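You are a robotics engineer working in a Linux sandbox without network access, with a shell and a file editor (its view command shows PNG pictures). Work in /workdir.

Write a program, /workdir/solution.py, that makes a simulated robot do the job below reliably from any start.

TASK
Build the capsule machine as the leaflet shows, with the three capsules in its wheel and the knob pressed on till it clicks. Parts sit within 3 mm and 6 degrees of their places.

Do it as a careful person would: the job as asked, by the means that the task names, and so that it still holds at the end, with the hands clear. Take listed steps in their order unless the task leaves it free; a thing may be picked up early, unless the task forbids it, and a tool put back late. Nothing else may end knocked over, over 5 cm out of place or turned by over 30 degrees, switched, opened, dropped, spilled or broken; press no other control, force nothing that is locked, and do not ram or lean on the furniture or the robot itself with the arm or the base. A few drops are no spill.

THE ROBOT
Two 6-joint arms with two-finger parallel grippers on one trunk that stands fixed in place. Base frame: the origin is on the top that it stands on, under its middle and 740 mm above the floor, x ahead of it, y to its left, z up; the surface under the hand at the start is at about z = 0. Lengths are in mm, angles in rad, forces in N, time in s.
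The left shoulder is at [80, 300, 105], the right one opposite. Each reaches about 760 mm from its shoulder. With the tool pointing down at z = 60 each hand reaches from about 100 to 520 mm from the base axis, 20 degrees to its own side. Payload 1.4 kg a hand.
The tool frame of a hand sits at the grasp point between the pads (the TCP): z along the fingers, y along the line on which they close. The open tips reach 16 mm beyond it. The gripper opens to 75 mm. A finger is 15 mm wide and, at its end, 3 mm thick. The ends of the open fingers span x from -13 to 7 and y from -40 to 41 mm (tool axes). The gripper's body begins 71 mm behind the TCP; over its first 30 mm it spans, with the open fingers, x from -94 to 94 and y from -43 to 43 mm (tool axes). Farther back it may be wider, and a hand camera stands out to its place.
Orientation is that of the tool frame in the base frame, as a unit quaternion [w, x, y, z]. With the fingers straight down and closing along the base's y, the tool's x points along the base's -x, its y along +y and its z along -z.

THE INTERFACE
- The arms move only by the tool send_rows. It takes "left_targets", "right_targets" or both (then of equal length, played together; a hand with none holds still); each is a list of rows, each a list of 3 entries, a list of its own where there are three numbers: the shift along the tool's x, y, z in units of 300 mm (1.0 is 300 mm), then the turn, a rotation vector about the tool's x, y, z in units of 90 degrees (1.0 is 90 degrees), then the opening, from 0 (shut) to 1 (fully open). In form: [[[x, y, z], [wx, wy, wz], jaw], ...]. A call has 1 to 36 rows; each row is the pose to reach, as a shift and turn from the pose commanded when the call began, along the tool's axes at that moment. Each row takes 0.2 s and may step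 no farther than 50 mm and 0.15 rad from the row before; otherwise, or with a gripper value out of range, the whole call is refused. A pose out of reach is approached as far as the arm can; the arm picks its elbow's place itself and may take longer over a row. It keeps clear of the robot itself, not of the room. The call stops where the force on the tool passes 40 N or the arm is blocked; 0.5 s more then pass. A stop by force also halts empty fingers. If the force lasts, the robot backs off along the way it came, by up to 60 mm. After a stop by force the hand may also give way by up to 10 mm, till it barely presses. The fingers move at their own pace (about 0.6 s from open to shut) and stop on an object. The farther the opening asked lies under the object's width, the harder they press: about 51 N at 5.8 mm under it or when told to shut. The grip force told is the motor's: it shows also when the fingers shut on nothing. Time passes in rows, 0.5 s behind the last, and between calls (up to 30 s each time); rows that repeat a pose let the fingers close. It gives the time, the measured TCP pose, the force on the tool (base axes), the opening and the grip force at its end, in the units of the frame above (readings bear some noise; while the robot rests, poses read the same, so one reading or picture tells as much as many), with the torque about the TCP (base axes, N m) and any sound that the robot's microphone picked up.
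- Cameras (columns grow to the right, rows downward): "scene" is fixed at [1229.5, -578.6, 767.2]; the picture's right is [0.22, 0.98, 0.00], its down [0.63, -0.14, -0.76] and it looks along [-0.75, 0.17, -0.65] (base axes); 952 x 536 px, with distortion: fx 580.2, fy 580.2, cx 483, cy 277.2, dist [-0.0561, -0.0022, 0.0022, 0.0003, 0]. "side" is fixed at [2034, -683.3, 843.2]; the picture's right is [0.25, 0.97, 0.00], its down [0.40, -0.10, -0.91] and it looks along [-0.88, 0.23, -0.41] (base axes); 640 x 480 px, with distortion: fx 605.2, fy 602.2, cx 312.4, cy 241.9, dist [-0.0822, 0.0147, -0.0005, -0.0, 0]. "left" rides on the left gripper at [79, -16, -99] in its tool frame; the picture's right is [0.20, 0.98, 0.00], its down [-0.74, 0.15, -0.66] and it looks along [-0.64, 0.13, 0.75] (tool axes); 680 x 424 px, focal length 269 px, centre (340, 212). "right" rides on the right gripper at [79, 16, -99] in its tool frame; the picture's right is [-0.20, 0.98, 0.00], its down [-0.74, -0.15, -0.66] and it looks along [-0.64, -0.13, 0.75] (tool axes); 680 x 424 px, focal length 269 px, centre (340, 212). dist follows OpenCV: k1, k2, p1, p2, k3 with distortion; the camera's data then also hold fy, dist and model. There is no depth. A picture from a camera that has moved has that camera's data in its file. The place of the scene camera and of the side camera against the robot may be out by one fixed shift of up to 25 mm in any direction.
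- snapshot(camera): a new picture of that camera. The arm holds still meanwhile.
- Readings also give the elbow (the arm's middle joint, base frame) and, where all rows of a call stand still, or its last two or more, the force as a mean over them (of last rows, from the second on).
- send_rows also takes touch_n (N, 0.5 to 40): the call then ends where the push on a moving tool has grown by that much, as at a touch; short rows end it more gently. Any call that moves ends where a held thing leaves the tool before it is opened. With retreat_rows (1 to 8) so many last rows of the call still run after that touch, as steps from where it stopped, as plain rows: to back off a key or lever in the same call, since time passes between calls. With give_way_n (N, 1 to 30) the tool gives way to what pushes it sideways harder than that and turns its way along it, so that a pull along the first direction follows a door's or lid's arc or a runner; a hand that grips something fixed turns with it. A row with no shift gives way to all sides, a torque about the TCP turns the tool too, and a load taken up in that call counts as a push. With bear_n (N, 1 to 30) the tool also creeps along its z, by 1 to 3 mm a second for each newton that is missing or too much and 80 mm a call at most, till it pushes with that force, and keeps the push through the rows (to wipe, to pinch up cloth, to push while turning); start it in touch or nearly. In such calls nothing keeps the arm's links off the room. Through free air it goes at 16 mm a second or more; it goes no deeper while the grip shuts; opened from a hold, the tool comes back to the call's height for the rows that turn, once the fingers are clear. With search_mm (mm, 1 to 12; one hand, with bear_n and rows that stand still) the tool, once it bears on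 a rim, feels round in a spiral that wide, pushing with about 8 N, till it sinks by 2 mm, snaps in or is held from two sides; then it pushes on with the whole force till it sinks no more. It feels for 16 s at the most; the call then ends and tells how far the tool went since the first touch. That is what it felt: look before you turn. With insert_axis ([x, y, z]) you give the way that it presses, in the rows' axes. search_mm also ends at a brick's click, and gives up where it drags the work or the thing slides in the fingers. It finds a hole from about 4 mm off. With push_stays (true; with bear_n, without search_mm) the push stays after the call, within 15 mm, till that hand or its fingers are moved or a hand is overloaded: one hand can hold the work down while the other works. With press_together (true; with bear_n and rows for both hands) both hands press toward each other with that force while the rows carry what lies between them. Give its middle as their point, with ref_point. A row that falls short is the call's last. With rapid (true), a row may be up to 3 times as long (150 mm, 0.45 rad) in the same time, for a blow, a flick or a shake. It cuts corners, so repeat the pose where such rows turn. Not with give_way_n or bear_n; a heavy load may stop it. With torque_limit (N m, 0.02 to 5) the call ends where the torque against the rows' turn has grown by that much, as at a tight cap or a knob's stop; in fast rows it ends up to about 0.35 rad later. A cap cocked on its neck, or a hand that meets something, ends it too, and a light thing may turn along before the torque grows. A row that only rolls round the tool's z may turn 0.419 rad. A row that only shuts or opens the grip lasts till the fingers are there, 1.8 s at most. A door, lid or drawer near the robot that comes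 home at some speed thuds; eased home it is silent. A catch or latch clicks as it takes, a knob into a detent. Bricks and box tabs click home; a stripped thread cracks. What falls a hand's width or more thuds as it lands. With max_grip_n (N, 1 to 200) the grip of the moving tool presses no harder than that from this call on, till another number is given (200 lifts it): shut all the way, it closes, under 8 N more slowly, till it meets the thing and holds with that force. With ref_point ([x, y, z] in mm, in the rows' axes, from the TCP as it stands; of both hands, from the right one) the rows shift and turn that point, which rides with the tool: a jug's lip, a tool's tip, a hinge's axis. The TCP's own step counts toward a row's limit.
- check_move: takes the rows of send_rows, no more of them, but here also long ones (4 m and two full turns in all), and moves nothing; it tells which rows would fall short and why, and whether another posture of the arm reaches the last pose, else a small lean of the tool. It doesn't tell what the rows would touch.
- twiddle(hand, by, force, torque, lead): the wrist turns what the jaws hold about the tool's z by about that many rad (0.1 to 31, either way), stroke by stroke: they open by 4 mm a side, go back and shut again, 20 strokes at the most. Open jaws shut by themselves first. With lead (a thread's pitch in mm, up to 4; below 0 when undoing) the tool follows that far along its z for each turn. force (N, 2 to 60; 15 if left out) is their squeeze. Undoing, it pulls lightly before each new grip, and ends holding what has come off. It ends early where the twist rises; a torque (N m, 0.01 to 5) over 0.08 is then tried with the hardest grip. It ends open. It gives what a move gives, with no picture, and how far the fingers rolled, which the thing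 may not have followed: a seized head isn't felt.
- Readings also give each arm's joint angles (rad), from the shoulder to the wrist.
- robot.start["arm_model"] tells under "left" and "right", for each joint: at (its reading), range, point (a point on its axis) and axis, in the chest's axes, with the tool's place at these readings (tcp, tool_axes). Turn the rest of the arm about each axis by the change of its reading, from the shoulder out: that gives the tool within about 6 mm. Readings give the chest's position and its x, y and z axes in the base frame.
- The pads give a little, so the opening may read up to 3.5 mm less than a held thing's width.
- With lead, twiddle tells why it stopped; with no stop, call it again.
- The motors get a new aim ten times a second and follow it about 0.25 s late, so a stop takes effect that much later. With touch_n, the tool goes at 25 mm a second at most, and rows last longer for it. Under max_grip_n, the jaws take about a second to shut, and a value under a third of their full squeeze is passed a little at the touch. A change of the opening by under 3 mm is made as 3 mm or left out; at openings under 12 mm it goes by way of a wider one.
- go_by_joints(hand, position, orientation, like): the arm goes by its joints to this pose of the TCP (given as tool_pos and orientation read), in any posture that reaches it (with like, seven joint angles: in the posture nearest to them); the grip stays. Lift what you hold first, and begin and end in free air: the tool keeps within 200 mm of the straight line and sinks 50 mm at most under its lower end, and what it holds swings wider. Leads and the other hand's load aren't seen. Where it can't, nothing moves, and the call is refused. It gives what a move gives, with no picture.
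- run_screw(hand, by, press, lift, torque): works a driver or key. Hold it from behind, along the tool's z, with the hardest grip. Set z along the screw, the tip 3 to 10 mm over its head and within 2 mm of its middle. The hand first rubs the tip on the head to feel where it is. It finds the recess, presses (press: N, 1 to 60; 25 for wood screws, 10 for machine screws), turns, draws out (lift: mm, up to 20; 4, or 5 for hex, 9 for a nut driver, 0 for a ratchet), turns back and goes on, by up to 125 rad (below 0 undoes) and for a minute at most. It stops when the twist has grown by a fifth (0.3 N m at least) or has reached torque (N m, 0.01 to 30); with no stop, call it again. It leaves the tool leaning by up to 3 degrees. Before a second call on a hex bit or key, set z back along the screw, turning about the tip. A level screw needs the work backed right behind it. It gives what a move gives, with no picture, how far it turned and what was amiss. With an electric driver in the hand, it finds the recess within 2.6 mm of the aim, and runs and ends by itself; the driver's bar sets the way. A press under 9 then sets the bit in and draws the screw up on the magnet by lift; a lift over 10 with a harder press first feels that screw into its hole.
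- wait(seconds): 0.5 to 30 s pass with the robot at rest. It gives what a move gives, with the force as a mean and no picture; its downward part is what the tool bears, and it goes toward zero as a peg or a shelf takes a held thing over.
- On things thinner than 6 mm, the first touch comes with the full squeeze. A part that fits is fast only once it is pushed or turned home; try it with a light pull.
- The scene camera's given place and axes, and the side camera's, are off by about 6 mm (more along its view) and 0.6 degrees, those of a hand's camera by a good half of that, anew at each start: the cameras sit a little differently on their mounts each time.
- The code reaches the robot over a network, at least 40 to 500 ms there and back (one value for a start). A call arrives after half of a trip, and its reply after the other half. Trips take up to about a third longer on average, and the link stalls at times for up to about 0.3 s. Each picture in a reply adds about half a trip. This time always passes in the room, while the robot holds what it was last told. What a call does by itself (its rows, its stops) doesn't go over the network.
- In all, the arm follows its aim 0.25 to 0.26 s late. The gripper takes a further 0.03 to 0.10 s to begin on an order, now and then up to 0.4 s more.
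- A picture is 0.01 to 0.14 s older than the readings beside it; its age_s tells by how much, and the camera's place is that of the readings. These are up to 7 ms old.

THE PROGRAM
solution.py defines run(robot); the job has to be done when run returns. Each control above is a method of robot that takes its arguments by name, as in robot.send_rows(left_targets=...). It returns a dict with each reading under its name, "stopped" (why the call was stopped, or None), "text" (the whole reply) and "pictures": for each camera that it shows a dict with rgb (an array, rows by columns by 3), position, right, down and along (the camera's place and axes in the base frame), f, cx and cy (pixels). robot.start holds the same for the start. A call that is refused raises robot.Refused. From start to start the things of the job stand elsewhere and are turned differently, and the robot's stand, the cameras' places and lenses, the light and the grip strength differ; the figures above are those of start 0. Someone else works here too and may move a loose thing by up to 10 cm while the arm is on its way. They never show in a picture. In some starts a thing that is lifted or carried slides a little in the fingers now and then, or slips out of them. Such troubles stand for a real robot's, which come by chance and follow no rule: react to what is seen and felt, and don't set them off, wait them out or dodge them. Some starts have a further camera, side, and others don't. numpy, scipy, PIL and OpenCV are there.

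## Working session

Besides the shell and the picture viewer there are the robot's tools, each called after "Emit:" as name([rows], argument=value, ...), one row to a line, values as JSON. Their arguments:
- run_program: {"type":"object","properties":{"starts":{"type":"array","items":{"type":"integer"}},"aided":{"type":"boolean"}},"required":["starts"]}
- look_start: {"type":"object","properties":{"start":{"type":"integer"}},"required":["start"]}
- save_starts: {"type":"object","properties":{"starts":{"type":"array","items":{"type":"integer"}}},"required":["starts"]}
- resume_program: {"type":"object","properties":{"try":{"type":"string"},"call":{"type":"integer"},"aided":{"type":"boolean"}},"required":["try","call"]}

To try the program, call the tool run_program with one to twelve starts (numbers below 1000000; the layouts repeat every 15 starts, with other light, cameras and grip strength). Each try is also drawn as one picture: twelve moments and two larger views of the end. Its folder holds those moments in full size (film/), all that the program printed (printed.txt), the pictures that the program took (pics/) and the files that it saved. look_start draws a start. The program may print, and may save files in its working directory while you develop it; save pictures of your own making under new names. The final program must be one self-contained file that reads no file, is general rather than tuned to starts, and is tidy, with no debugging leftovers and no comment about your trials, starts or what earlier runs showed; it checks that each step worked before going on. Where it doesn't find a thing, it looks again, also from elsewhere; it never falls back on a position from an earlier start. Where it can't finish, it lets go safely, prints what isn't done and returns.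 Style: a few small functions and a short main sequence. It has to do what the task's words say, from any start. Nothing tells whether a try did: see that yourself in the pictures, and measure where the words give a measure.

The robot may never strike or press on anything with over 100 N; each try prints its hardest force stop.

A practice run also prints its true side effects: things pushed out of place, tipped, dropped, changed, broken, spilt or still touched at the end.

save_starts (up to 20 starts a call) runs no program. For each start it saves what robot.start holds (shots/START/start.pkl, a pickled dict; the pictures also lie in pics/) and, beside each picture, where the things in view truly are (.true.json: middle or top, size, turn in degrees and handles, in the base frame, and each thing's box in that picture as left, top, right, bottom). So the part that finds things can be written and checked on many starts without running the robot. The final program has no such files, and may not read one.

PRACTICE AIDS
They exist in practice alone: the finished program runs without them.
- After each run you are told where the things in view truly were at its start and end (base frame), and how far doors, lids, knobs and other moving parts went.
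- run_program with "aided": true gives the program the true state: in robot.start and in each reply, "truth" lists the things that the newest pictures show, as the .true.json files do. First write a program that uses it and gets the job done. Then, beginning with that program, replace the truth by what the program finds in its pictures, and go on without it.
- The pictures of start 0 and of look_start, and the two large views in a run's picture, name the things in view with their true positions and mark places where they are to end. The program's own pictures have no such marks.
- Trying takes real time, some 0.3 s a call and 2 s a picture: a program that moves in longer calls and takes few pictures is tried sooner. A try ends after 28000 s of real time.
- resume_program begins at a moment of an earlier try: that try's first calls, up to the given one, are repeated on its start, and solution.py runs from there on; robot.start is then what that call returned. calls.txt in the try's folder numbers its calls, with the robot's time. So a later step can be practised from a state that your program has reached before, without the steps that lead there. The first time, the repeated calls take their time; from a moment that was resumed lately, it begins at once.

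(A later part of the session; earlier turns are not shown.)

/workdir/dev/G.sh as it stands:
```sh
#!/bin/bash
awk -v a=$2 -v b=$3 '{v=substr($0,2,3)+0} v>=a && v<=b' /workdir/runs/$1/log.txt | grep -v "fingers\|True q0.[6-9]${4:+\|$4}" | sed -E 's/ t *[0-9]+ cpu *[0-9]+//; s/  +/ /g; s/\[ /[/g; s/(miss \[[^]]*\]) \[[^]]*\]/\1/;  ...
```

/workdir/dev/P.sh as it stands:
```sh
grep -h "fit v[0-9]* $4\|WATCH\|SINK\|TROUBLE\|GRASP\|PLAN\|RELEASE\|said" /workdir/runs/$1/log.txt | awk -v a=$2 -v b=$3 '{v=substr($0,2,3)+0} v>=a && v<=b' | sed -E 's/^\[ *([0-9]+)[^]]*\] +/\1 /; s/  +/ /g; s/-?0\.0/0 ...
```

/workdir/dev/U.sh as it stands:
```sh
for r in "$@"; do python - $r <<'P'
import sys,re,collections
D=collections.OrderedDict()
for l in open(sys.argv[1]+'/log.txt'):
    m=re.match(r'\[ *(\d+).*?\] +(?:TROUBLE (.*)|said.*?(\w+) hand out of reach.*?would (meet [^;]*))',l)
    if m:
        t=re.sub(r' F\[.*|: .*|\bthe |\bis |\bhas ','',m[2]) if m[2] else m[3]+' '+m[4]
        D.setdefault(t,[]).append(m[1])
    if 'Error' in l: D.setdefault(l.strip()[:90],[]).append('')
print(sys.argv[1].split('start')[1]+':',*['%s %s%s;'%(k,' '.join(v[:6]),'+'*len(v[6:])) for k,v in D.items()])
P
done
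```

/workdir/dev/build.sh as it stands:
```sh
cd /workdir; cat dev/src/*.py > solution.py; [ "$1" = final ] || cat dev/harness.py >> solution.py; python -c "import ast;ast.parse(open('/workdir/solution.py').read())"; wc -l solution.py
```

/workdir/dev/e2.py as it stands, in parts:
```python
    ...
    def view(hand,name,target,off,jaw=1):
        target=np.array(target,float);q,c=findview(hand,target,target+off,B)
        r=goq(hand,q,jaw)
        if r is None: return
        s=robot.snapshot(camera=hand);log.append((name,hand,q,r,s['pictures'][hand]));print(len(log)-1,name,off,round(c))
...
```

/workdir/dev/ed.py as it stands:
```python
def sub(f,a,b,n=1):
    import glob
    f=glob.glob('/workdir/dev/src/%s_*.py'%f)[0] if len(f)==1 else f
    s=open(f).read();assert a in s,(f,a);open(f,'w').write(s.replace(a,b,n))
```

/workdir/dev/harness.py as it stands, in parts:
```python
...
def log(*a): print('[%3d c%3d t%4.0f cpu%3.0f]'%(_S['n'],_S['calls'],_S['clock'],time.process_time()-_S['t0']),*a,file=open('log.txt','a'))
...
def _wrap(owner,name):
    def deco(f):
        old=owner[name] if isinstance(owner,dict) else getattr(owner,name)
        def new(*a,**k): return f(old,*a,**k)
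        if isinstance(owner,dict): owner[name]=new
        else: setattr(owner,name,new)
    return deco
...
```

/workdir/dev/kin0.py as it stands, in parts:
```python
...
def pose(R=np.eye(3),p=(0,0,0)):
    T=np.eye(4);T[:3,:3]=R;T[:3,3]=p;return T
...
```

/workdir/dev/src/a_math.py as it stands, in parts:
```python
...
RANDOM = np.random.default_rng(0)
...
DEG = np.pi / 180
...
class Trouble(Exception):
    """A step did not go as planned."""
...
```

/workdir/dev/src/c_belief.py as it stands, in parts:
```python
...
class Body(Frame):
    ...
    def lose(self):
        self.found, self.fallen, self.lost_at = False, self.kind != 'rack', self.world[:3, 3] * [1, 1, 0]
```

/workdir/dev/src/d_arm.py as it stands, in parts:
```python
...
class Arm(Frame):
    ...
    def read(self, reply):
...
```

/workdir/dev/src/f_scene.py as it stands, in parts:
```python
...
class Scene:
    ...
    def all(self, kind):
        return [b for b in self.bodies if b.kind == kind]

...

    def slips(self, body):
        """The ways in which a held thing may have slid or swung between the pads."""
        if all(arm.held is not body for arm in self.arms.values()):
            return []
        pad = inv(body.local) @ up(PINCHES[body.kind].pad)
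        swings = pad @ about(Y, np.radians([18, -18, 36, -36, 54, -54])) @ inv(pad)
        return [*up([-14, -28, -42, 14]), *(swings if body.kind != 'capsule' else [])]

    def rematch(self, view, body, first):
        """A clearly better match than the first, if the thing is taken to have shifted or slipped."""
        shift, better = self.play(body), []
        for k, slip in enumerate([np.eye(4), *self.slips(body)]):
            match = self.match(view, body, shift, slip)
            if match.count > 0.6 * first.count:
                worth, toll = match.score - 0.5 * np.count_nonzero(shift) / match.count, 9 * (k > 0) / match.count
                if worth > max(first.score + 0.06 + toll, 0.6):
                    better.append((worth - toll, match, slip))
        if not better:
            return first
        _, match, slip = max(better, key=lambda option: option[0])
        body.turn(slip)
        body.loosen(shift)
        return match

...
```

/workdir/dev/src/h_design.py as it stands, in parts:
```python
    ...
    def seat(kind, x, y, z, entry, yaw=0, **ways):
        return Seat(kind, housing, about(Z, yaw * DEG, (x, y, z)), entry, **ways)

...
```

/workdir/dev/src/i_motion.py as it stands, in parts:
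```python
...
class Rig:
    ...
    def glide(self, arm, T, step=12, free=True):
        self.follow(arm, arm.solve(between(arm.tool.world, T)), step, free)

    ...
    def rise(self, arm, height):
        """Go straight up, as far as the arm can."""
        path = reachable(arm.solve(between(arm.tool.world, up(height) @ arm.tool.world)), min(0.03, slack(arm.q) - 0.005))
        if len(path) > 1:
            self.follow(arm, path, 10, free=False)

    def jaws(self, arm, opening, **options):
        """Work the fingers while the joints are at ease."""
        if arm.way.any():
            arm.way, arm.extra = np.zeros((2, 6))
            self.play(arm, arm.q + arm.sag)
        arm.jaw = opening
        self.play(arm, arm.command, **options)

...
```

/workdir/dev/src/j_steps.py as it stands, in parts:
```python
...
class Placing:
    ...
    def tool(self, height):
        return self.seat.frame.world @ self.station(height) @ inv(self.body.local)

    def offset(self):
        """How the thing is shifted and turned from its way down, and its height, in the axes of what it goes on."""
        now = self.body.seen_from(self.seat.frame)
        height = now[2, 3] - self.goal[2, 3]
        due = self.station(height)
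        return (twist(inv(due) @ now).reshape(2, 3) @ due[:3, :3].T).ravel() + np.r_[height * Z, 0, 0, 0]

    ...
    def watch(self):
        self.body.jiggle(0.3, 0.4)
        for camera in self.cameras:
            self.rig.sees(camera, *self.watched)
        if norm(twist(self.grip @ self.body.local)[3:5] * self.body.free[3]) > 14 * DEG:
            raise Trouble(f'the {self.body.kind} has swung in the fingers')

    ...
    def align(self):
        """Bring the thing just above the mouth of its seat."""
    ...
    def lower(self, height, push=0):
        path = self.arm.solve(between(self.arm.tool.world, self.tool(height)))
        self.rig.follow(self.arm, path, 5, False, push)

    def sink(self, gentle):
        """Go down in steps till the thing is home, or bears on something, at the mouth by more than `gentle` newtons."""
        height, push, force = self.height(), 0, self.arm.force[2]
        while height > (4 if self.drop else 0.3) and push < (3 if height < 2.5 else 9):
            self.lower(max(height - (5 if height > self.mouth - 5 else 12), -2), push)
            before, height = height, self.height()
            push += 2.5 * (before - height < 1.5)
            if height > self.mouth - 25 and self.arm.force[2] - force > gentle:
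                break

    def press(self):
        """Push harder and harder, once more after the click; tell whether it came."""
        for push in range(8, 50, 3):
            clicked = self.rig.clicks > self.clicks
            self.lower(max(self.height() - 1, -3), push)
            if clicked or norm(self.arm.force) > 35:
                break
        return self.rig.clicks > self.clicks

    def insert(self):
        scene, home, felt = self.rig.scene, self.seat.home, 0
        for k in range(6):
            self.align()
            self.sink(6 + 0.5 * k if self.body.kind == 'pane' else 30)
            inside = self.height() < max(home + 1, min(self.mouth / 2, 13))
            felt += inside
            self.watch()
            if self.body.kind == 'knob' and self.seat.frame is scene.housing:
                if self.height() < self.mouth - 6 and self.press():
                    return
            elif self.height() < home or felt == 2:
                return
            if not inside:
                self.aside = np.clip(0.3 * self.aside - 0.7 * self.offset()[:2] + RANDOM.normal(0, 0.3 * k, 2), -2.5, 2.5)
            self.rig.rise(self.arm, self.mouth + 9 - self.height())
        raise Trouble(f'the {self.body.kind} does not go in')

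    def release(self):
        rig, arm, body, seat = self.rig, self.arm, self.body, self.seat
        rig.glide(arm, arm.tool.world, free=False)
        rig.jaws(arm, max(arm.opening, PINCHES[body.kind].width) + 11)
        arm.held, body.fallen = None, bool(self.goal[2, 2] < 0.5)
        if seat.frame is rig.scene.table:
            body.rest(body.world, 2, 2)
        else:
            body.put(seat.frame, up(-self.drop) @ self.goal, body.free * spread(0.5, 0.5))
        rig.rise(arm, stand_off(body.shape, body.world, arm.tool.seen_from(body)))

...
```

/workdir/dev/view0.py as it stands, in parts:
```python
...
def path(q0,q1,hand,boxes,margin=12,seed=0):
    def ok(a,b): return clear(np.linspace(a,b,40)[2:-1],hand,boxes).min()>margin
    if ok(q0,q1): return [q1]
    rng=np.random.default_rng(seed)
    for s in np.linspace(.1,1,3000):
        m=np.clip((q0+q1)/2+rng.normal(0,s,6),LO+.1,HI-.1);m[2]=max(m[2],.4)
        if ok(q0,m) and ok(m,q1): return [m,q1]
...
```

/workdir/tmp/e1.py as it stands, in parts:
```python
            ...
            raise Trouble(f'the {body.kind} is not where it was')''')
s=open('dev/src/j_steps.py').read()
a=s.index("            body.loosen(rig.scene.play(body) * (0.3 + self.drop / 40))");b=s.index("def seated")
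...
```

```bash
cd /workdir && bash dev/P.sh 036_start203 268 272 xx | grep PLAN; awk '{v=substr($0,2,3)+0} v>=274 && v<=279' runs/036_start203/log.txt | grep "move\|housing" | sed -E 's/ t *[0-9]+ cpu *[0-9]+//; s/  +/ /g; s/ open.*//' | cut -c1-130; echo; awk '{v=substr($0,2,3)+0} v>=274 && v<=275' runs/036_start205/log.txt | grep "move\|TROUBLE\|WATCH" | sed -E 's/ t *[0-9]+ cpu *[0-9]+//; s/  +/ /g; s/ open.*//' | cut -c1-130 | head -5;  bash dev/P.sh 036_start205 260 276 xx | grep PLAN; sed -n '/def commands/,/def trunk_gap/p' dev/src/d_arm.py
```

```text
[274 c875] fit v274 housing False q0.36 n205 s1.3 | 0.0 0.0 0.0 -0.0 -0.0 0.0
[274 c876] move r 6 to [ 230. -273. 222.] miss [-3.8 -1.6 -2.2] [-0.4 -0.3 0.3 0.7 0. 0.1] F [ 1. -0. -5.]
[274 c877] move r 4 to [ 230. -273. 222.] miss [-0.3 -1. -0.6] [ 0.2 0.2 -0.1 0.3 0.6 0.1] F [ -2. -2. -10.]
[274 c878] move r 1 to [ 230. -273. 222.] miss [-0.9 -0.7 0.2] [-0.1 -0. -0.1 0.3 0.2 0.1] F [ 1. 2. -4.]
[275 c879] fit v275 housing False q0.30 n163 s1.9 | 0.0 0.0 0.0 0.0 -0.0 0.0
[276 c880] fit v276 housing False q0.37 n194 s1.0 | 0.0 0.0 0.0 -0.0 0.0 -0.0
[276 c881] move r 4 to [ 230. -273. 219.] miss [ 5.3 -3.8 4.9] [-0.2 -0.3 -0.4 -1.2 1.3 0.2] F [-1. -2. 1.]
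[276 c882] move r 10 to [ 230. -273. 217.] miss [ 4.1 -2.9 6.4] [ 0.2 -0.1 -1. -0.5 1.4 0.6] F [ 1. -1. 2.]
[276 c883] move r 9 to [ 230. -273. 215.] miss [-0. -2. 5.3] [ 0.1 -1.1 -0.3 -0.3 0.8 0.3] F [0. 1. 3.]
[276 c884] move r 6 to [ 230. -273. 215.] miss [ 0.9 -0.8 4.4] [-0. -0.9 -0.2 -0.6 0.3 0. ] F [0. 0. 4.]
[276 c885] move r 5 to [ 230. -273. 215.] miss [ 1.3 -0.2 3.1] [-0. -0.6 -0.1 -0.6 0.1 -0.2] F [-0. 0. 6.]
[276 c886] move r 5 to [ 230. -273. 214.] miss [ 2.5 -1.6 3.5] [-0.1 -0.3 -0.4 -0.5 0.7 0.6] F [-1. -1. 6.]
[276 c887] move r 6 to [ 231. -272. 212.] miss [ 3.7 -2.5 2.5] [-0.2 -0.4 0.1 -0.9 1. 1.2] F [-1. -3. 8.]
[276 c888] move r 6 to [ 232. -272. 210.] miss [ 3.3 -0.6 7.1] [-0.1 0.9 -1.9 0.6 0.4 0.3] F [-1. -0. -2.]
[276 c889] move r 7 to [ 231. -272. 212.] miss [1.8 3.5 2.6] [ 0.1 -0.6 0.1 -0.9 -1. 0.2] F [-0. 0. 2.]
[276 c890] move r 5 to [ 232. -272. 210.] miss [0.7 1.6 5.5] [ 0.2 0. -1.1 0.4 -0.2 0.6] F [-1. -2. -3.]
[276 c891] move r 5 to [ 232. -272. 211.] miss [2.3 3.2 4.3] [ 0.4 -0.6 -0.3 -0.8 -0.5 0.3] F [ 1. -1. 6.]
[276 c892] move r 6 to [ 232. -272. 210.] miss [2.5 2.2 2.4] [-0. -0.4 0. -0.9 -0.6 0.1] F [ 0. -1. 9.]
[276 c893] move r 5 to [ 232. -271. 208.] miss [1. 2.3 5.2] [-0.1 0. -1. 0.3 -0.7 0.9] F [ 0. -2. 3.]
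[277 c894] fit v277 housing False q0.62 n164 s1.9 | -0.0 0.0 0.0 -0.0 0.0 0.0
[278 c895] fit v278 housing True q0.65 n208 s2.7 | -11.4 1.5 0.7 -0.1 0.1 2.2
[278 c896] move r 9 to [ 234. -269. 223.] miss [ 7.3 2. 11.8] [ 0.4 -0. -1.9 -0.9 0.4 1.6] F [ 0. -2. -4.]
[279 c897] fit v279 housing False q0.59 n177 s1.3 | 0.0 -0.0 0.0 0.0 -0.0 0.0

[275 c917] WATCH pane 6.3 16.9 72.3 11.0 -2.9 -0.1 | m84 
[275 c919] TROUBLE the right arm is held up F[ 3. 1. -9.] dq[ 0.5 3.3 1. 4.5 5.3 -1.1]
[275 c920] move r 27 to [ 281. -369. 221.] miss [ 0.3 -2. -0.6] [-0.1 -0.4 0.6 -0.8 0.4 -0.4] F [-2. 1. -2.]
[275 c921] move l 30 to [ 291. -198. 264.] miss [ 3.2 0.4 -3.7] [ 0.4 0. 0.8 -0.8 0.1 0.1] F [-3. 4. -3.]
[275 c923] move l 560 to [337. 355. 351.] miss [-0.6 0.4 -2.7] [ 0.2 -0.3 0.8 -0.2 0.2 0.1] F [ 1. -1. 2.]
276 PLAN pane0 right merit 50 tilt 24 grip [-19. 1. 53.] to housing 0 68.0 80 0 0 0
    def commands(self, path, push):
        """Commands that take the joints along a path, in spite of sag, friction, the load and a downward push."""
        at, commands = self.q, []
        caution = 0.25 * (np.abs(path[-1] - at).max() < 0.06)
        for q, friction in zip(path, self.friction(path)):
            moves = np.abs(q - at) > DEAD_BAND
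            way = np.where(moves, np.sign(q - at), self.way)
            self.extra = np.where(way == self.way, self.extra, -caution * way * friction)
            self.way, at = way, np.where(moves, q, at)
            commands.append(q + self.sag + way * friction + self.extra)
        links = chain(path)
        point = (links[:, 6] @ (self.held.local if self.held else np.eye(4)))[:, :3, 3]
        force = np.multiply.outer((PINCHES[self.held.kind].weight if self.held else 0) - push, Z)
        return np.clip(commands + joint_torques(links, point, force) / STIFFNESS, LOW - 0.03, HIGH + 0.035)

    def learn(self, start, goal):
        """Draw the lesson from how far a free move has missed its goal."""
        miss = np.clip(goal - self.q, -1.5 * DEG, 1.5 * DEG)
        moved = np.abs(self.q - start) > DEAD_BAND / 2
        lasting = 0.15 * moved * (self.extra + miss)
        self.extra += miss - 2 * lasting + 0.12 * self.way * self.friction(goal) * ~moved * (miss * self.way > DEAD_BAND)
        self.sag = np.clip(self.sag + lasting, -2 * DEG, 2 * DEG)
        self.band = np.clip(self.band + lasting * self.way, -0.3 * DEG, 2 * DEG)

    def links(self, q):
        """Where the links and the tool truly are at these readings."""
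        links = self.foot.local @ chain(q + self.error(weight_torques(q)))
        links[..., 6, :, :] = links[..., 6, :, :] @ self.tool.local
        return links

    def solve(self, T):
        """The readings at which the tool truly is at T."""
        q = chain_angles(inv(self.foot.local) @ T @ inv(self.tool.local))
        return np.where(q[..., 2:3] > 0.25, q - self.error(weight_torques(q - self.errors[0])), -9)

    def trunk_gap(self, q):
```

```bash
cd /workdir && bash dev/P.sh 036_start203 258 276 pane | cut -c1-80 | grep -v "GRASP" | tail -19; echo; bash dev/P.sh 036_start205 255 275 pane0 | cut -c1-80 | grep "PLAN\|WATCH\|SINK"
```

```text
266 True q0.69 n145 | 0.3 0.7 0.4 0 -0.1 0
266 WATCH pane 0.5 -0.9 92.1 -0.2 0 -0.1  
266 SINK pane 1.5 -2.6 67.4 1.9 0.3 0.8  
267 True q0.66 n134 | 0.3 0 0.2 0.1 0.1 0
268 True q0.70 n115 | -1.1 -0.1 -0.6 0.1 0.2 0.2
268 WATCH pane 1.3 -1.0 69.1 2.5 0.7 0.5  
269 True q0.67 n134 | 0.3 0 0.3 0 0 -0.1
270 True q0.72 n114 | -1.2 -0.1 -0.3 0.2 0.1 0.2
270 WATCH pane 2.1 -1.4 69.2 2.6 0.7 0.5  
271 True q0.63 n152 | 0.3 0.7 0 1.0 0 -0.8
272 True q0.72 n133 | -0.2 0 0.2 0 0 0.1
272 WATCH pane 8.8 11.1 84.6 4.0 -2.6 -0.1  
273 True q0.68 n150 | 0.3 0.1 0.1 0 -0.2 -0.1
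274 True q0.76 n143 | -0.4 -0.2 -0.1 0.1 -0.1 0.2
274 WATCH pane 4.1 6.0 91.3 1.1 -1.3 -0.3  
275 True q0.67 n150 | 0.3 -0.2 0.2 -0.5 0 0.1
276 True q0.71 n144 | 0.1 0 0.3 0.1 0 0.2
276 WATCH pane -0.7 0.6 93.1 -0.5 0.3 0.1  
276 SINK pane 1.3 -3.7 83.3 1.7 -0.4 -0.6  

261 WATCH pane 0.2 0.1 105.2 0.3 0.1 1.0  
263 WATCH pane -0.7 -0.9 90.5 -0.1 -0.2 -1.1  
265 WATCH pane 0.8 -0.2 90.6 0.2 -0.2 -0.7  
265 SINK pane -0.4 -1.3 84.4 0.4 0.4 -0.2  
267 WATCH pane 0 -0.8 84.5 0.3 -0.2 -0.4  
269 WATCH pane -1.0 -1.9 90.6 0.3 -0.1 -0.5  
271 WATCH pane -0.3 0 91.5 0.1 -0.3 0.1  
271 SINK pane -0.3 -2.7 38.4 -1.6 1.1 0.4  
273 WATCH pane -1.9 -2.0 38.9 -1.2 1.4 1.0  
275 WATCH pane 6.3 16.9 72.3 11.0 -2.9 -0.1  
```

```bash
cd /workdir && python - <<'E'
import sys;sys.path.insert(0,'dev')
from ed import sub
s=open('dev/src/j_steps.py').read()
a=s.index("    def sink(");b=s.index("    def press(")
s=s[:a]+'''    def sink(self, gentle):
        """Go down in steps till the thing is home or held up; near the mouth, by more than `gentle` newtons."""
        height, push, force = self.height(), 0, self.arm.force[2]
        while height > (4 if self.drop else 0.3) and push < (3 if height < 2.5 else 9):
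            step = 5 if height > self.mouth - 5 else 12
            self.lower(max(height - step, -2), push)
            gain, height = height - self.height(), self.height()
            push = max(push + 2.5 * (gain < 1.5) - 2.5 * (gain > 0.7 * step), 0)
            if height > self.mouth - 15 and self.arm.force[2] - force > gentle:
                break

'''+s[b:]
a=s.index("    def insert(");b=s.index("    def release(")
s=s[:a]+'''    def insert(self):
        """Lower the thing into its seat; where it is held up, lift it and try a little to the side."""
        home, felt, guided = self.seat.home, 0, False
        for k in range(7):
            if not guided:
                self.align()
            self.sink(6 + 0.5 * k if self.body.kind == 'pane' else 30)
            inside = self.height() < max(home + 1, min(self.mouth / 2, 13))
            felt += inside
            self.watch()
            if self.body.kind == 'knob' and self.seat.frame is self.rig.scene.housing:
                if self.height() < self.mouth - 6 and self.press():
                    return
            elif self.height() < home or felt == 2:
                return
            grooved = self.body.kind == 'pane' and self.height() < self.mouth - 12
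            guided = grooved and not guided and abs(self.offset()[3:5]).max() < 4 * DEG
            if grooved:
                self.lower(self.height() + 3)
            elif not inside:
                self.aside = np.clip(0.3 * self.aside - 0.7 * self.offset()[:2] + RANDOM.normal(0, 0.3 * k, 2), -2.5, 2.5)
            if not guided:
                self.rig.rise(self.arm, self.mouth + 9 - self.height())
        raise Trouble(f'the {self.body.kind} does not go in')

'''+s[b:]
open('dev/src/j_steps.py','w').write(s)
sub('f','''    def slips(self, body):
        """The ways in which a held thing may have slid or swung between the pads."""
        if all(arm.held is not body for arm in self.arms.values()):''','''    def slips(self, view, body):
        """The ways, plain to see in a view, in which a held thing may have slid or swung between the pads."""
        if not any(arm.held is body and (view.camera == hand or body.kind == 'pane') for hand, arm in self.arms.items()):''')
sub('f',"*self.slips(body)]","*self.slips(view, body)]")
E
cat > dev/K.sh <<'E'
for k in cup ramp deck wheel post pane lid knob; do echo -n "$k: "; for r in "$@"; do grep -h "SINK $k\|RELEASE $k\|RAKEPLAN" $r/log.txt | awk '/SINK/{n++} /RAKEPLAN/{n=0} /RELEASE/{printf "%d",n;n=0}'; echo -n " "; done; echo; done
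E
bash dev/K.sh runs/036_*; python dev/show.py 036_start208 3 0.7 296 298 299 300 301 302
```

```text
cup: 1 12 2 12 111 11 11 2 1 
ramp: 11 11 11 11 1 11 11 1 11 
deck: 1 1 1 1 1 1 1 1 1 
wheel: 21 21 3 21 21 21 4 21 2 
post: 1114 11211 1111 1111 1411 2112 1111 1211 1121 
pane: 1111 1111 11112 11121 4121 1111 1411 1121 111 
lid: 2 1 2 1 1 2 2 1  
knob: 1 4 1 1 1 1 1 1  
```

View /workdir/tmp/a.png

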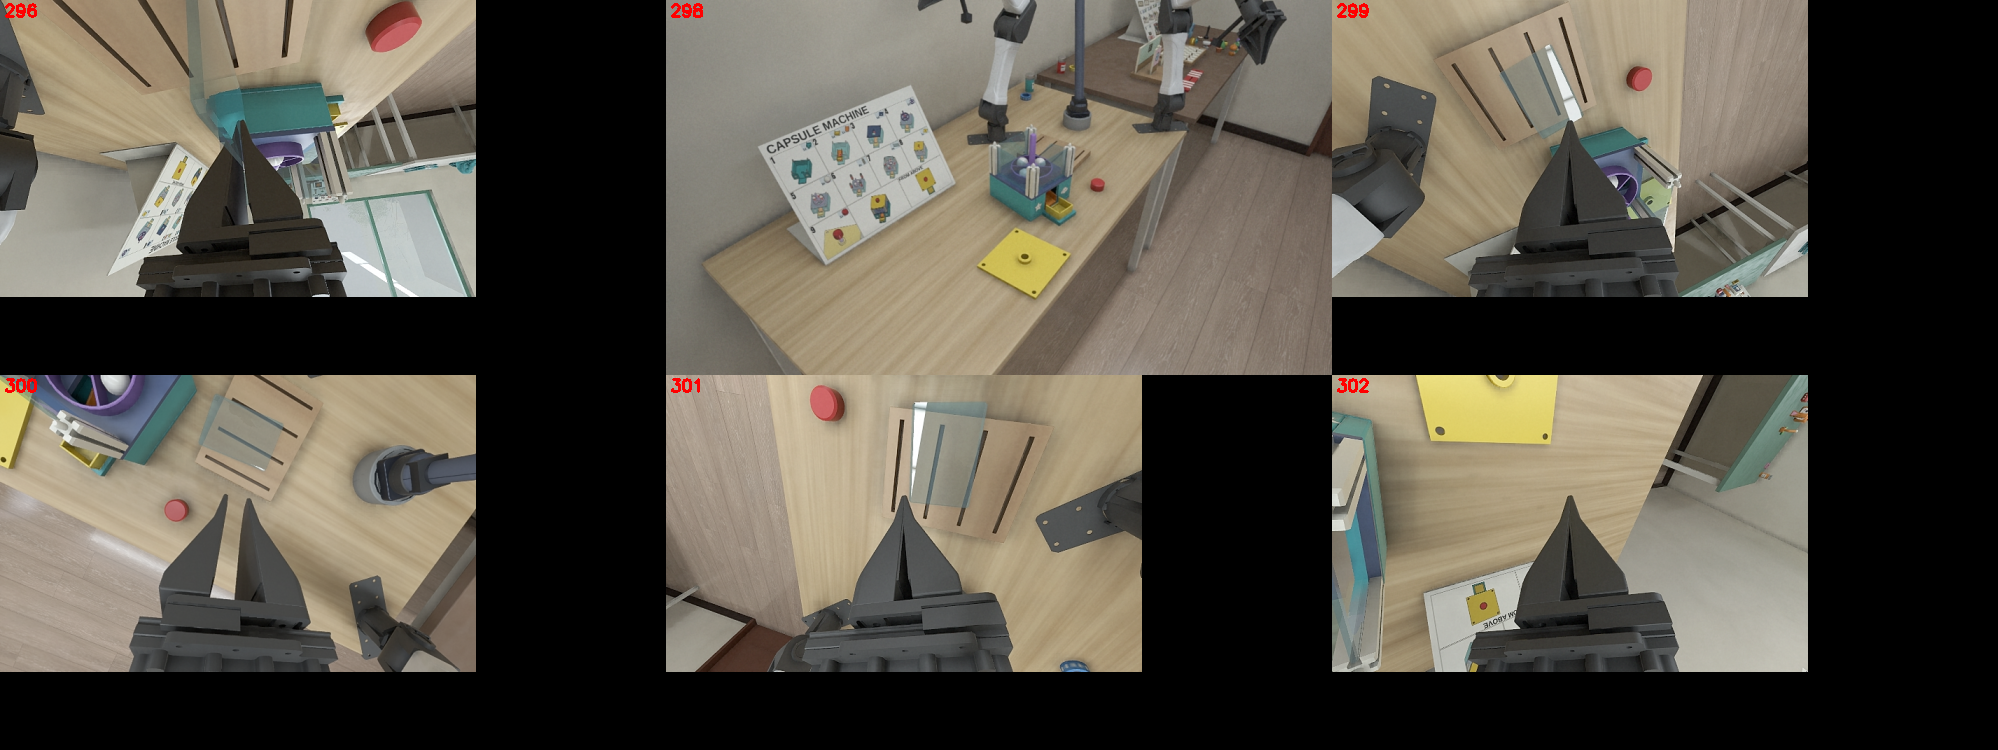

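```bash
cd /workdir && cat > dev/hooks_drop.py <<'E'
_D=[]
@_wrap(Placing,'hover')
def _(old,p):
    k=p.body.kind
    if k!='pane' and _D.count(k)<1+(k=='post') and not p.body.fallen:
        _D.append(k);p.rig.rise(p.arm,25)
        with contextlib.suppress(Trouble):
            T=p.arm.tool.world;p.rig.glide(p.arm,pose(T[:3,3],RANDOM.normal(0,.08+.1*(k=='post'),3))@pose(-T[:3,3])@T)
        p.rig.jaws(p.arm,p.arm.opening+5);p.arm.held.lose();p.arm.held=None
        raise Trouble('dropped '+k)
    return old(p)
E
cp dev/hooks_drop.py dev/hooks.py; bash dev/build.sh; for s in 196 197 200 202 203 205 207; do find runs/036_start$s -name "v*.pkl" -delete; done; find runs/034* -name "v*.pkl" -delete; du -sh runs
```

```text
2210 solution.py
3.4G	runs
```

Emit:
run_program(starts=[186,207,202,196])

```text
start 186: the program ran to its end; ended at 427 s after 220 calls; force stops 0; side effects: none; picture: runs/037_start186/film.png
truly, at the start (base frame, mm): machine housing middle [408.0, -230.0, 54.0], turned 140.0 degrees; capsule ramp middle [340.0, -41.0, 20.0], turned 151.0 degrees; catch cup middle [207.0, 82.0, 14.0], turned -138.0 degrees; deck plate middle [502.0, -441.0, 14.0], turned 133.0 degrees; dosing wheel middle [648.0, -659.0, 59.0], turned -91.0 degrees; prize capsule middle [729.0, -432.0, 15.0], turned 101.0 degrees; prize capsule middle [463.0, -568.0, 15.0], turned -141.0 degrees; prize capsule middle [549.0, -587.0, 15.0], turned -113.0 degrees; grooved post middle [261.0, -22.0, 47.0], turned 143.0 degrees; window pane middle [253.0, -92.0, 52.0], turned 140.0 degrees; grooved post middle [90.0, 13.0, 47.0], turned 133.0 degrees; window pane middle [221.0, -130.0, 52.0], turned 140.0 degrees; grooved post middle [35.0, -149.0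, 47.0], turned 141.0 degrees; window pane middle [188.0, -169.0, 52.0], turned 140.0 degrees; grooved post middle [135.0, 46.0, 47.0], turned 120.0 degrees; window pane middle [156.0, -207.0, 52.0], turned 140.0 degrees
truly, at the end (base frame, mm): machine housing middle [408.0, -230.0, 54.0], turned 140.0 degrees; capsule ramp middle [323.0, -30.0, 20.0], turned 178.0 degrees; catch cup middle [458.0, -172.0, 20.0], turned 140.0 degrees; deck plate middle [502.0, -441.0, 14.0], turned 133.0 degrees; dosing wheel middle [648.0, -659.0, 59.0], turned -91.0 degrees; prize capsule middle [729.0, -432.0, 15.0], turned 101.0 degrees; prize capsule middle [463.0, -568.0, 15.0], turned -141.0 degrees; prize capsule middle [549.0, -587.0, 15.0], turned -113.0 degrees; grooved post middle [261.0, -22.0, 47.0], turned 143.0 degrees; window pane middle [253.0, -92.0, 52.0], turned 140.0 degrees; grooved post middle [90.0, 13.0, 47.0], turned 133.0 degrees; window pane middle [221.0, -130.0, 52.0], turned 140.0 degrees; grooved post middle [35.0, -149.0, 47.0], turned 141.0 degrees; window pane middle [188.0, -169.0, 52.0], turned 140.0 degrees; grooved post middle [135.0, 46.0, 47.0], turned 120.0 degrees; window pane middle [156.0, -207.0, 52.0], turned 140.0 degrees
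Stopped: no grip brings the ramp to its place
Not in place: deck, wheel, lid, ramp, knob, capsule, capsule, capsule, post, post, post, post, pane, pane, pane, pane

start 207: the program ran to its end; ended at 2267 s after 1531 calls; force stops 0; side effects: none; picture: runs/037_start207/film.png
truly, at the start (base frame, mm): machine housing middle [323.0, -308.0, 54.0], turned 129.0 degrees; capsule ramp middle [220.0, 100.0, 20.0], turned -164.0 degrees; catch cup middle [398.0, -154.0, 14.0], turned 37.0 degrees; deck plate middle [417.0, -496.0, 14.0], turned 130.0 degrees; dosing wheel middle [546.0, -610.0, 59.0], turned 43.0 degrees; prize capsule middle [656.0, -478.0, 15.0], turned -143.0 degrees; prize capsule middle [713.0, -536.0, 15.0], turned -133.0 degrees; prize capsule middle [684.0, -616.0, 15.0], turned -137.0 degrees; grooved post middle [293.0, -37.0, 47.0], turned 150.0 degrees; window pane middle [260.0, -95.0, 52.0], turned 135.0 degrees; grooved post middle [152.0, -33.0, 47.0], turned 151.0 degrees; window pane middle [225.0, -130.0, 52.0], turned 135.0 degrees; grooved post middle [55.0, -127.0, 47.0], turned 106.0 degrees; window pane middle [189.0, -165.0, 52.0], turned 135.0 degrees; grooved post middle [2.0, -102.0, 47.0], turned 104.0 degrees; window pane middle [153.0, -200.0, 52.0], turned 135.0 degrees
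truly, at the end (base frame, mm): machine housing middle [323.0, -308.0, 54.0], turned 129.0 degrees; capsule ramp middle [334.0, -300.0, 30.0], turned 129.0 degrees; catch cup middle [383.0, -260.0, 20.0], turned 128.0 degrees; deck plate middle [299.0, -327.0, 86.0], turned 129.0 degrees; dosing wheel middle [300.0, -327.0, 139.0], turned 38.0 degrees; prize capsule middle [266.0, -341.0, 95.0], turned -134.0 degrees; prize capsule middle [287.0, -292.0, 95.0], turned -110.0 degrees; prize capsule middle [321.0, -353.0, 95.0], turned 106.0 degrees; grooved post middle [204.0, -316.0, 127.0], turned 128.0 degrees; window pane middle [257.0, -274.0, 122.0], turned -141.0 degrees; grooved post middle [395.0, -337.0, 127.0], turned 39.0 degrees; window pane middle [246.0, -370.0, 122.0], turned 129.0 degrees; grooved post middle [289.0, -423.0, 127.0], turned 39.0 degrees; window pane middle [342.0, -379.0, 122.0], turned 39.0 degrees; grooved post middle [310.0, -232.0, 127.0], turned 39.0 degrees; window pane middle [352.0, -285.0, 122.0], turned 129.0 degrees
The capsule machine is built.

start 202: the program ran to its end; ended at 2006 s after 1149 calls; force stops 0; side effects: none; picture: runs/037_start202/film.png
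truly, at the start (base frame, mm): machine housing middle [383.0, -247.0, 54.0], turned 141.0 degrees; capsule ramp middle [446.0, -63.0, 20.0], turned -118.0 degrees; catch cup middle [524.0, -126.0, 14.0], turned -110.0 degrees; deck plate middle [472.0, -432.0, 14.0], turned 134.0 degrees; dosing wheel middle [623.0, -526.0, 59.0], turned -54.0 degrees; prize capsule middle [688.0, -625.0, 15.0], turned -54.0 degrees; prize capsule middle [717.0, -428.0, 15.0], turned 116.0 degrees; prize capsule middle [772.0, -519.0, 15.0], turned 11.0 degrees; grooved post middle [233.0, 51.0, 47.0], turned 147.0 degrees; window pane middle [249.0, -101.0, 52.0], turned 139.0 degrees; grooved post middle [167.0, -3.0, 47.0], turned 108.0 degrees; window pane middle [216.0, -139.0, 52.0], turned 139.0 degrees; grooved post middle [74.0, -128.0, 47.0], turned 139.0 degrees; window pane middle [184.0, -176.0, 52.0], turned 139.0 degrees; grooved post middle [18.0, -174.0, 47.0], turned 176.0 degrees; window pane middle [151.0, -214.0, 52.0], turned 139.0 degrees
truly, at the end (base frame, mm): machine housing middle [383.0, -247.0, 54.0], turned 141.0 degrees; capsule ramp middle [392.0, -237.0, 30.0], turned 141.0 degrees; catch cup middle [432.0, -188.0, 20.0], turned 141.0 degrees; deck plate middle [364.0, -270.0, 86.0], turned 141.0 degrees; dosing wheel middle [364.0, -270.0, 139.0], turned -40.0 degrees; prize capsule middle [389.0, -292.0, 95.0], turned -43.0 degrees; prize capsule middle [338.0, -249.0, 95.0], turned 103.0 degrees; prize capsule middle [342.0, -297.0, 95.0], turned 88.0 degrees; grooved post middle [268.0, -279.0, 127.0], turned -38.0 degrees; window pane middle [249.0, -101.0, 52.0], turned 139.0 degrees; grooved post middle [354.0, -174.0, 127.0], turned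 50.0 degrees; window pane middle [216.0, -139.0, 52.0], turned 139.0 degrees; grooved post middle [373.0, -366.0, 127.0], turned -40.0 degrees; window pane middle [184.0, -176.0, 52.0], turned 139.0 degrees; grooved post middle [15.0, -105.0, 11.0], turned -153.0 degrees; window pane middle [151.0, -214.0, 52.0], turned 139.0 degrees
Stopped: no grip brings the post to its place
Not in place: lid, knob, post, pane, pane, pane, pane

start 196: the program ran to its end; ended at 996 s after 687 calls; force stops 0; side effects: none; picture: runs/037_start196/film.png
truly, at the start (base frame, mm): machine housing middle [354.0, -309.0, 54.0], turned -48.0 degrees; capsule ramp middle [519.0, -171.0, 20.0], turned 91.0 degrees; catch cup middle [354.0, -2.0, 14.0], turned -57.0 degrees; deck plate middle [491.0, -435.0, 14.0], turned 137.0 degrees; dosing wheel middle [617.0, -591.0, 59.0], turned 167.0 degrees; prize capsule middle [705.0, -500.0, 15.0], turned -63.0 degrees; prize capsule middle [775.0, -555.0, 15.0], turned -97.0 degrees; prize capsule middle [759.0, -465.0, 15.0], turned 114.0 degrees; grooved post middle [239.0, 66.0, 47.0], turned 145.0 degrees; window pane middle [259.0, -117.0, 52.0], turned 144.0 degrees; grooved post middle [134.0, 56.0, 47.0], turned 135.0 degrees; window pane middle [229.0, -157.0, 52.0], turned 144.0 degrees; grooved post middle [66.0, -135.0, 47.0], turned 117.0 degrees; window pane middle [199.0, -197.0, 52.0], turned 144.0 degrees; grooved post middle [-7.0, -126.0, 47.0], turned 132.0 degrees; window pane middle [169.0, -238.0, 52.0], turned 144.0 degrees
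truly, at the end (base frame, mm): machine housing middle [354.0, -309.0, 54.0], turned -48.0 degrees; capsule ramp middle [343.0, -319.0, 30.0], turned -48.0 degrees; catch cup middle [297.0, -360.0, 20.0], turned -48.0 degrees; deck plate middle [377.0, -289.0, 86.0], turned -48.0 degrees; dosing wheel middle [377.0, -289.0, 139.0], turned 132.0 degrees; prize capsule middle [594.0, -472.0, 15.0], turned -68.0 degrees; prize capsule middle [509.0, -465.0, 15.0], turned -84.0 degrees; prize capsule middle [574.0, -423.0, 15.0], turned 112.0 degrees; grooved post middle [239.0, 66.0, 47.0], turned 145.0 degrees; window pane middle [259.0, -117.0, 52.0], turned 144.0 degrees; grooved post middle [134.0, 56.0, 47.0], turned 135.0 degrees; window pane middle [229.0, -157.0, 52.0], turned 144.0 degrees; grooved post middle [66.0, -135.0, 47.0], turned 117.0 degrees; window pane middle [199.0, -197.0, 52.0], turned 144.0 degrees; grooved post middle [-7.0, -126.0, 47.0], turned 132.0 degrees; window pane middle [169.0, -238.0, 52.0], turned 144.0 degrees
Stopped: out of reach for the right arm
The right hand is not clear: out of reach for the right arm
Not in place: lid, knob, capsule, capsule, capsule, post, post, post, post, pane, pane, pane, pane
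```

```bash
cd /workdir && du -sh runs && ls runs && wc -l dev/src/* && cat dev/hooks.py | head -50
```

```text
5.0G	runs
002_start1
003_start9
004_start9
005_start9
006_start0
006_start1
006_start2
006_start4
007_start0
007_start1
007_start2
007_start4
007_start5
007_start6
007_start7
007_start8
009_start0
009_start1
009_start2
009_start33
009_start4
009_start5
009_start6
009_start7
010_start0
010_start6
010_start9
011_start0
012_start0
013_start0
014_start0
014_start6
014_start9
015_start6
016_start6
017_start6
018_start6
019_start6
020_start6
021_start0
021_start1
021_start13
021_start14
021_start4
021_start7
022_start30
022_start31
022_start34
022_start37
022_start42
022_start43
022_start44
023_start42
025_start30
025_start31
025_start34
025_start37
025_start42
025_start43
025_start44
026_start62
026_start63
026_start65
026_start66
026_start68
026_start69
026_start70
026_start71
027_start66
030_start152
030_start153
030_start158
030_start159
030_start161
030_start162
030_start163
030_start70
031_start166
031_start169
031_start172
031_start173
031_start176
031_start179
032_start180
032_start182
032_start184
032_start185
032_start186
032_start188
032_start191
032_start194
033_start188
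034_start173
034_start185
034_start188
035_start173
036_start196
036_start197
036_start200
036_start202
036_start203
036_start204
036_start205
036_start207
036_start208
037_start186
037_start196
037_start202
037_start207
    97 dev/src/a_math.py
   167 dev/src/b_shapes.py
   116 dev/src/c_belief.py
   184 dev/src/d_arm.py
   279 dev/src/e_vision.py
   295 dev/src/f_scene.py
   337 dev/src/g_plan.py
    27 dev/src/h_design.py
   178 dev/src/i_motion.py
   314 dev/src/j_steps.py
    95 dev/src/k_run.py
  2089 total
_D=[]
@_wrap(Placing,'hover')
def _(old,p):
    k=p.body.kind
    if k!='pane' and _D.count(k)<1+(k=='post') and not p.body.fallen:
        _D.append(k);p.rig.rise(p.arm,25)
        with contextlib.suppress(Trouble):
            T=p.arm.tool.world;p.rig.glide(p.arm,pose(T[:3,3],RANDOM.normal(0,.08+.1*(k=='post'),3))@pose(-T[:3,3])@T)
        p.rig.jaws(p.arm,p.arm.opening+5);p.arm.held.lose();p.arm.held=None
        raise Trouble('dropped '+k)
    return old(p)
```

```bash
cd /workdir && bash dev/U.sh runs/037_* 2>&1 | head -120
```

```text
186: dropped cup 15; dropped ramp 46; left arm held up 52; no grip brings ramp to its place 53 56 59 62;
196: dropped cup 15; dropped ramp 38; dropped deck 71; wheel moved 90 103; dropped wheel 97; dropped capsule 174; out of reach for right arm 174 176 176 178 178 180+++++++++++++++;
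202: dropped cup 15; dropped ramp 49; dropped deck 76; dropped wheel 100; dropped capsule 178; dropped post 238 247; no place to look from for right arm 240 307 311 313 317 321++; no grip brings post to its place 305 309 315 319 324 328;
207: dropped cup 15; dropped ramp 52; dropped deck 75; right hand lost its load 82; dropped wheel 106; out of reach for right arm 173 239; dropped capsule 173; dropped post 231 239; post moved 292; dropped lid 397; dropped knob 420;
```

```bash
cd /workdir && : > dev/hooks.py; du -sh runs/* | sort -h | tail -20; for d in runs/036_* runs/035_* runs/034_* runs/033_* runs/032_* runs/031_* runs/030_* runs/037_start207; do [ "$d" = runs/036_start208 ] && continue; rm -f $d/v*.pkl; done; du -sh runs; ls runs/037_start196 | head -20; du -sh runs/037_start196/*/
```

```text
1.7M	runs/021_start1
1.7M	runs/021_start7
1.8M	runs/021_start4
105M	runs/037_start186
117M	runs/035_start173
156M	runs/036_start207
179M	runs/034_start173
186M	runs/036_start202
188M	runs/036_start203
190M	runs/036_start205
194M	runs/036_start196
203M	runs/036_start200
211M	runs/036_start197
243M	runs/034_start185
256M	runs/034_start188
328M	runs/037_start196
536M	runs/037_start202
578M	runs/036_start204
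659M	runs/037_start207
691M	runs/036_start208
4.2G	runs
c026.pkl
c053.pkl
c115.pkl
c152.pkl
c200.pkl
c246.pkl
c279.pkl
c335.pkl
c349.pkl
c377.pkl
c387.pkl
c409.pkl
c437.pkl
c481.pkl
c519.pkl
c552.pkl
c576.pkl
c630.pkl
c659.pkl
c663.pkl
3.4M	runs/037_start196/film/
97M	runs/037_start196/pics/
```

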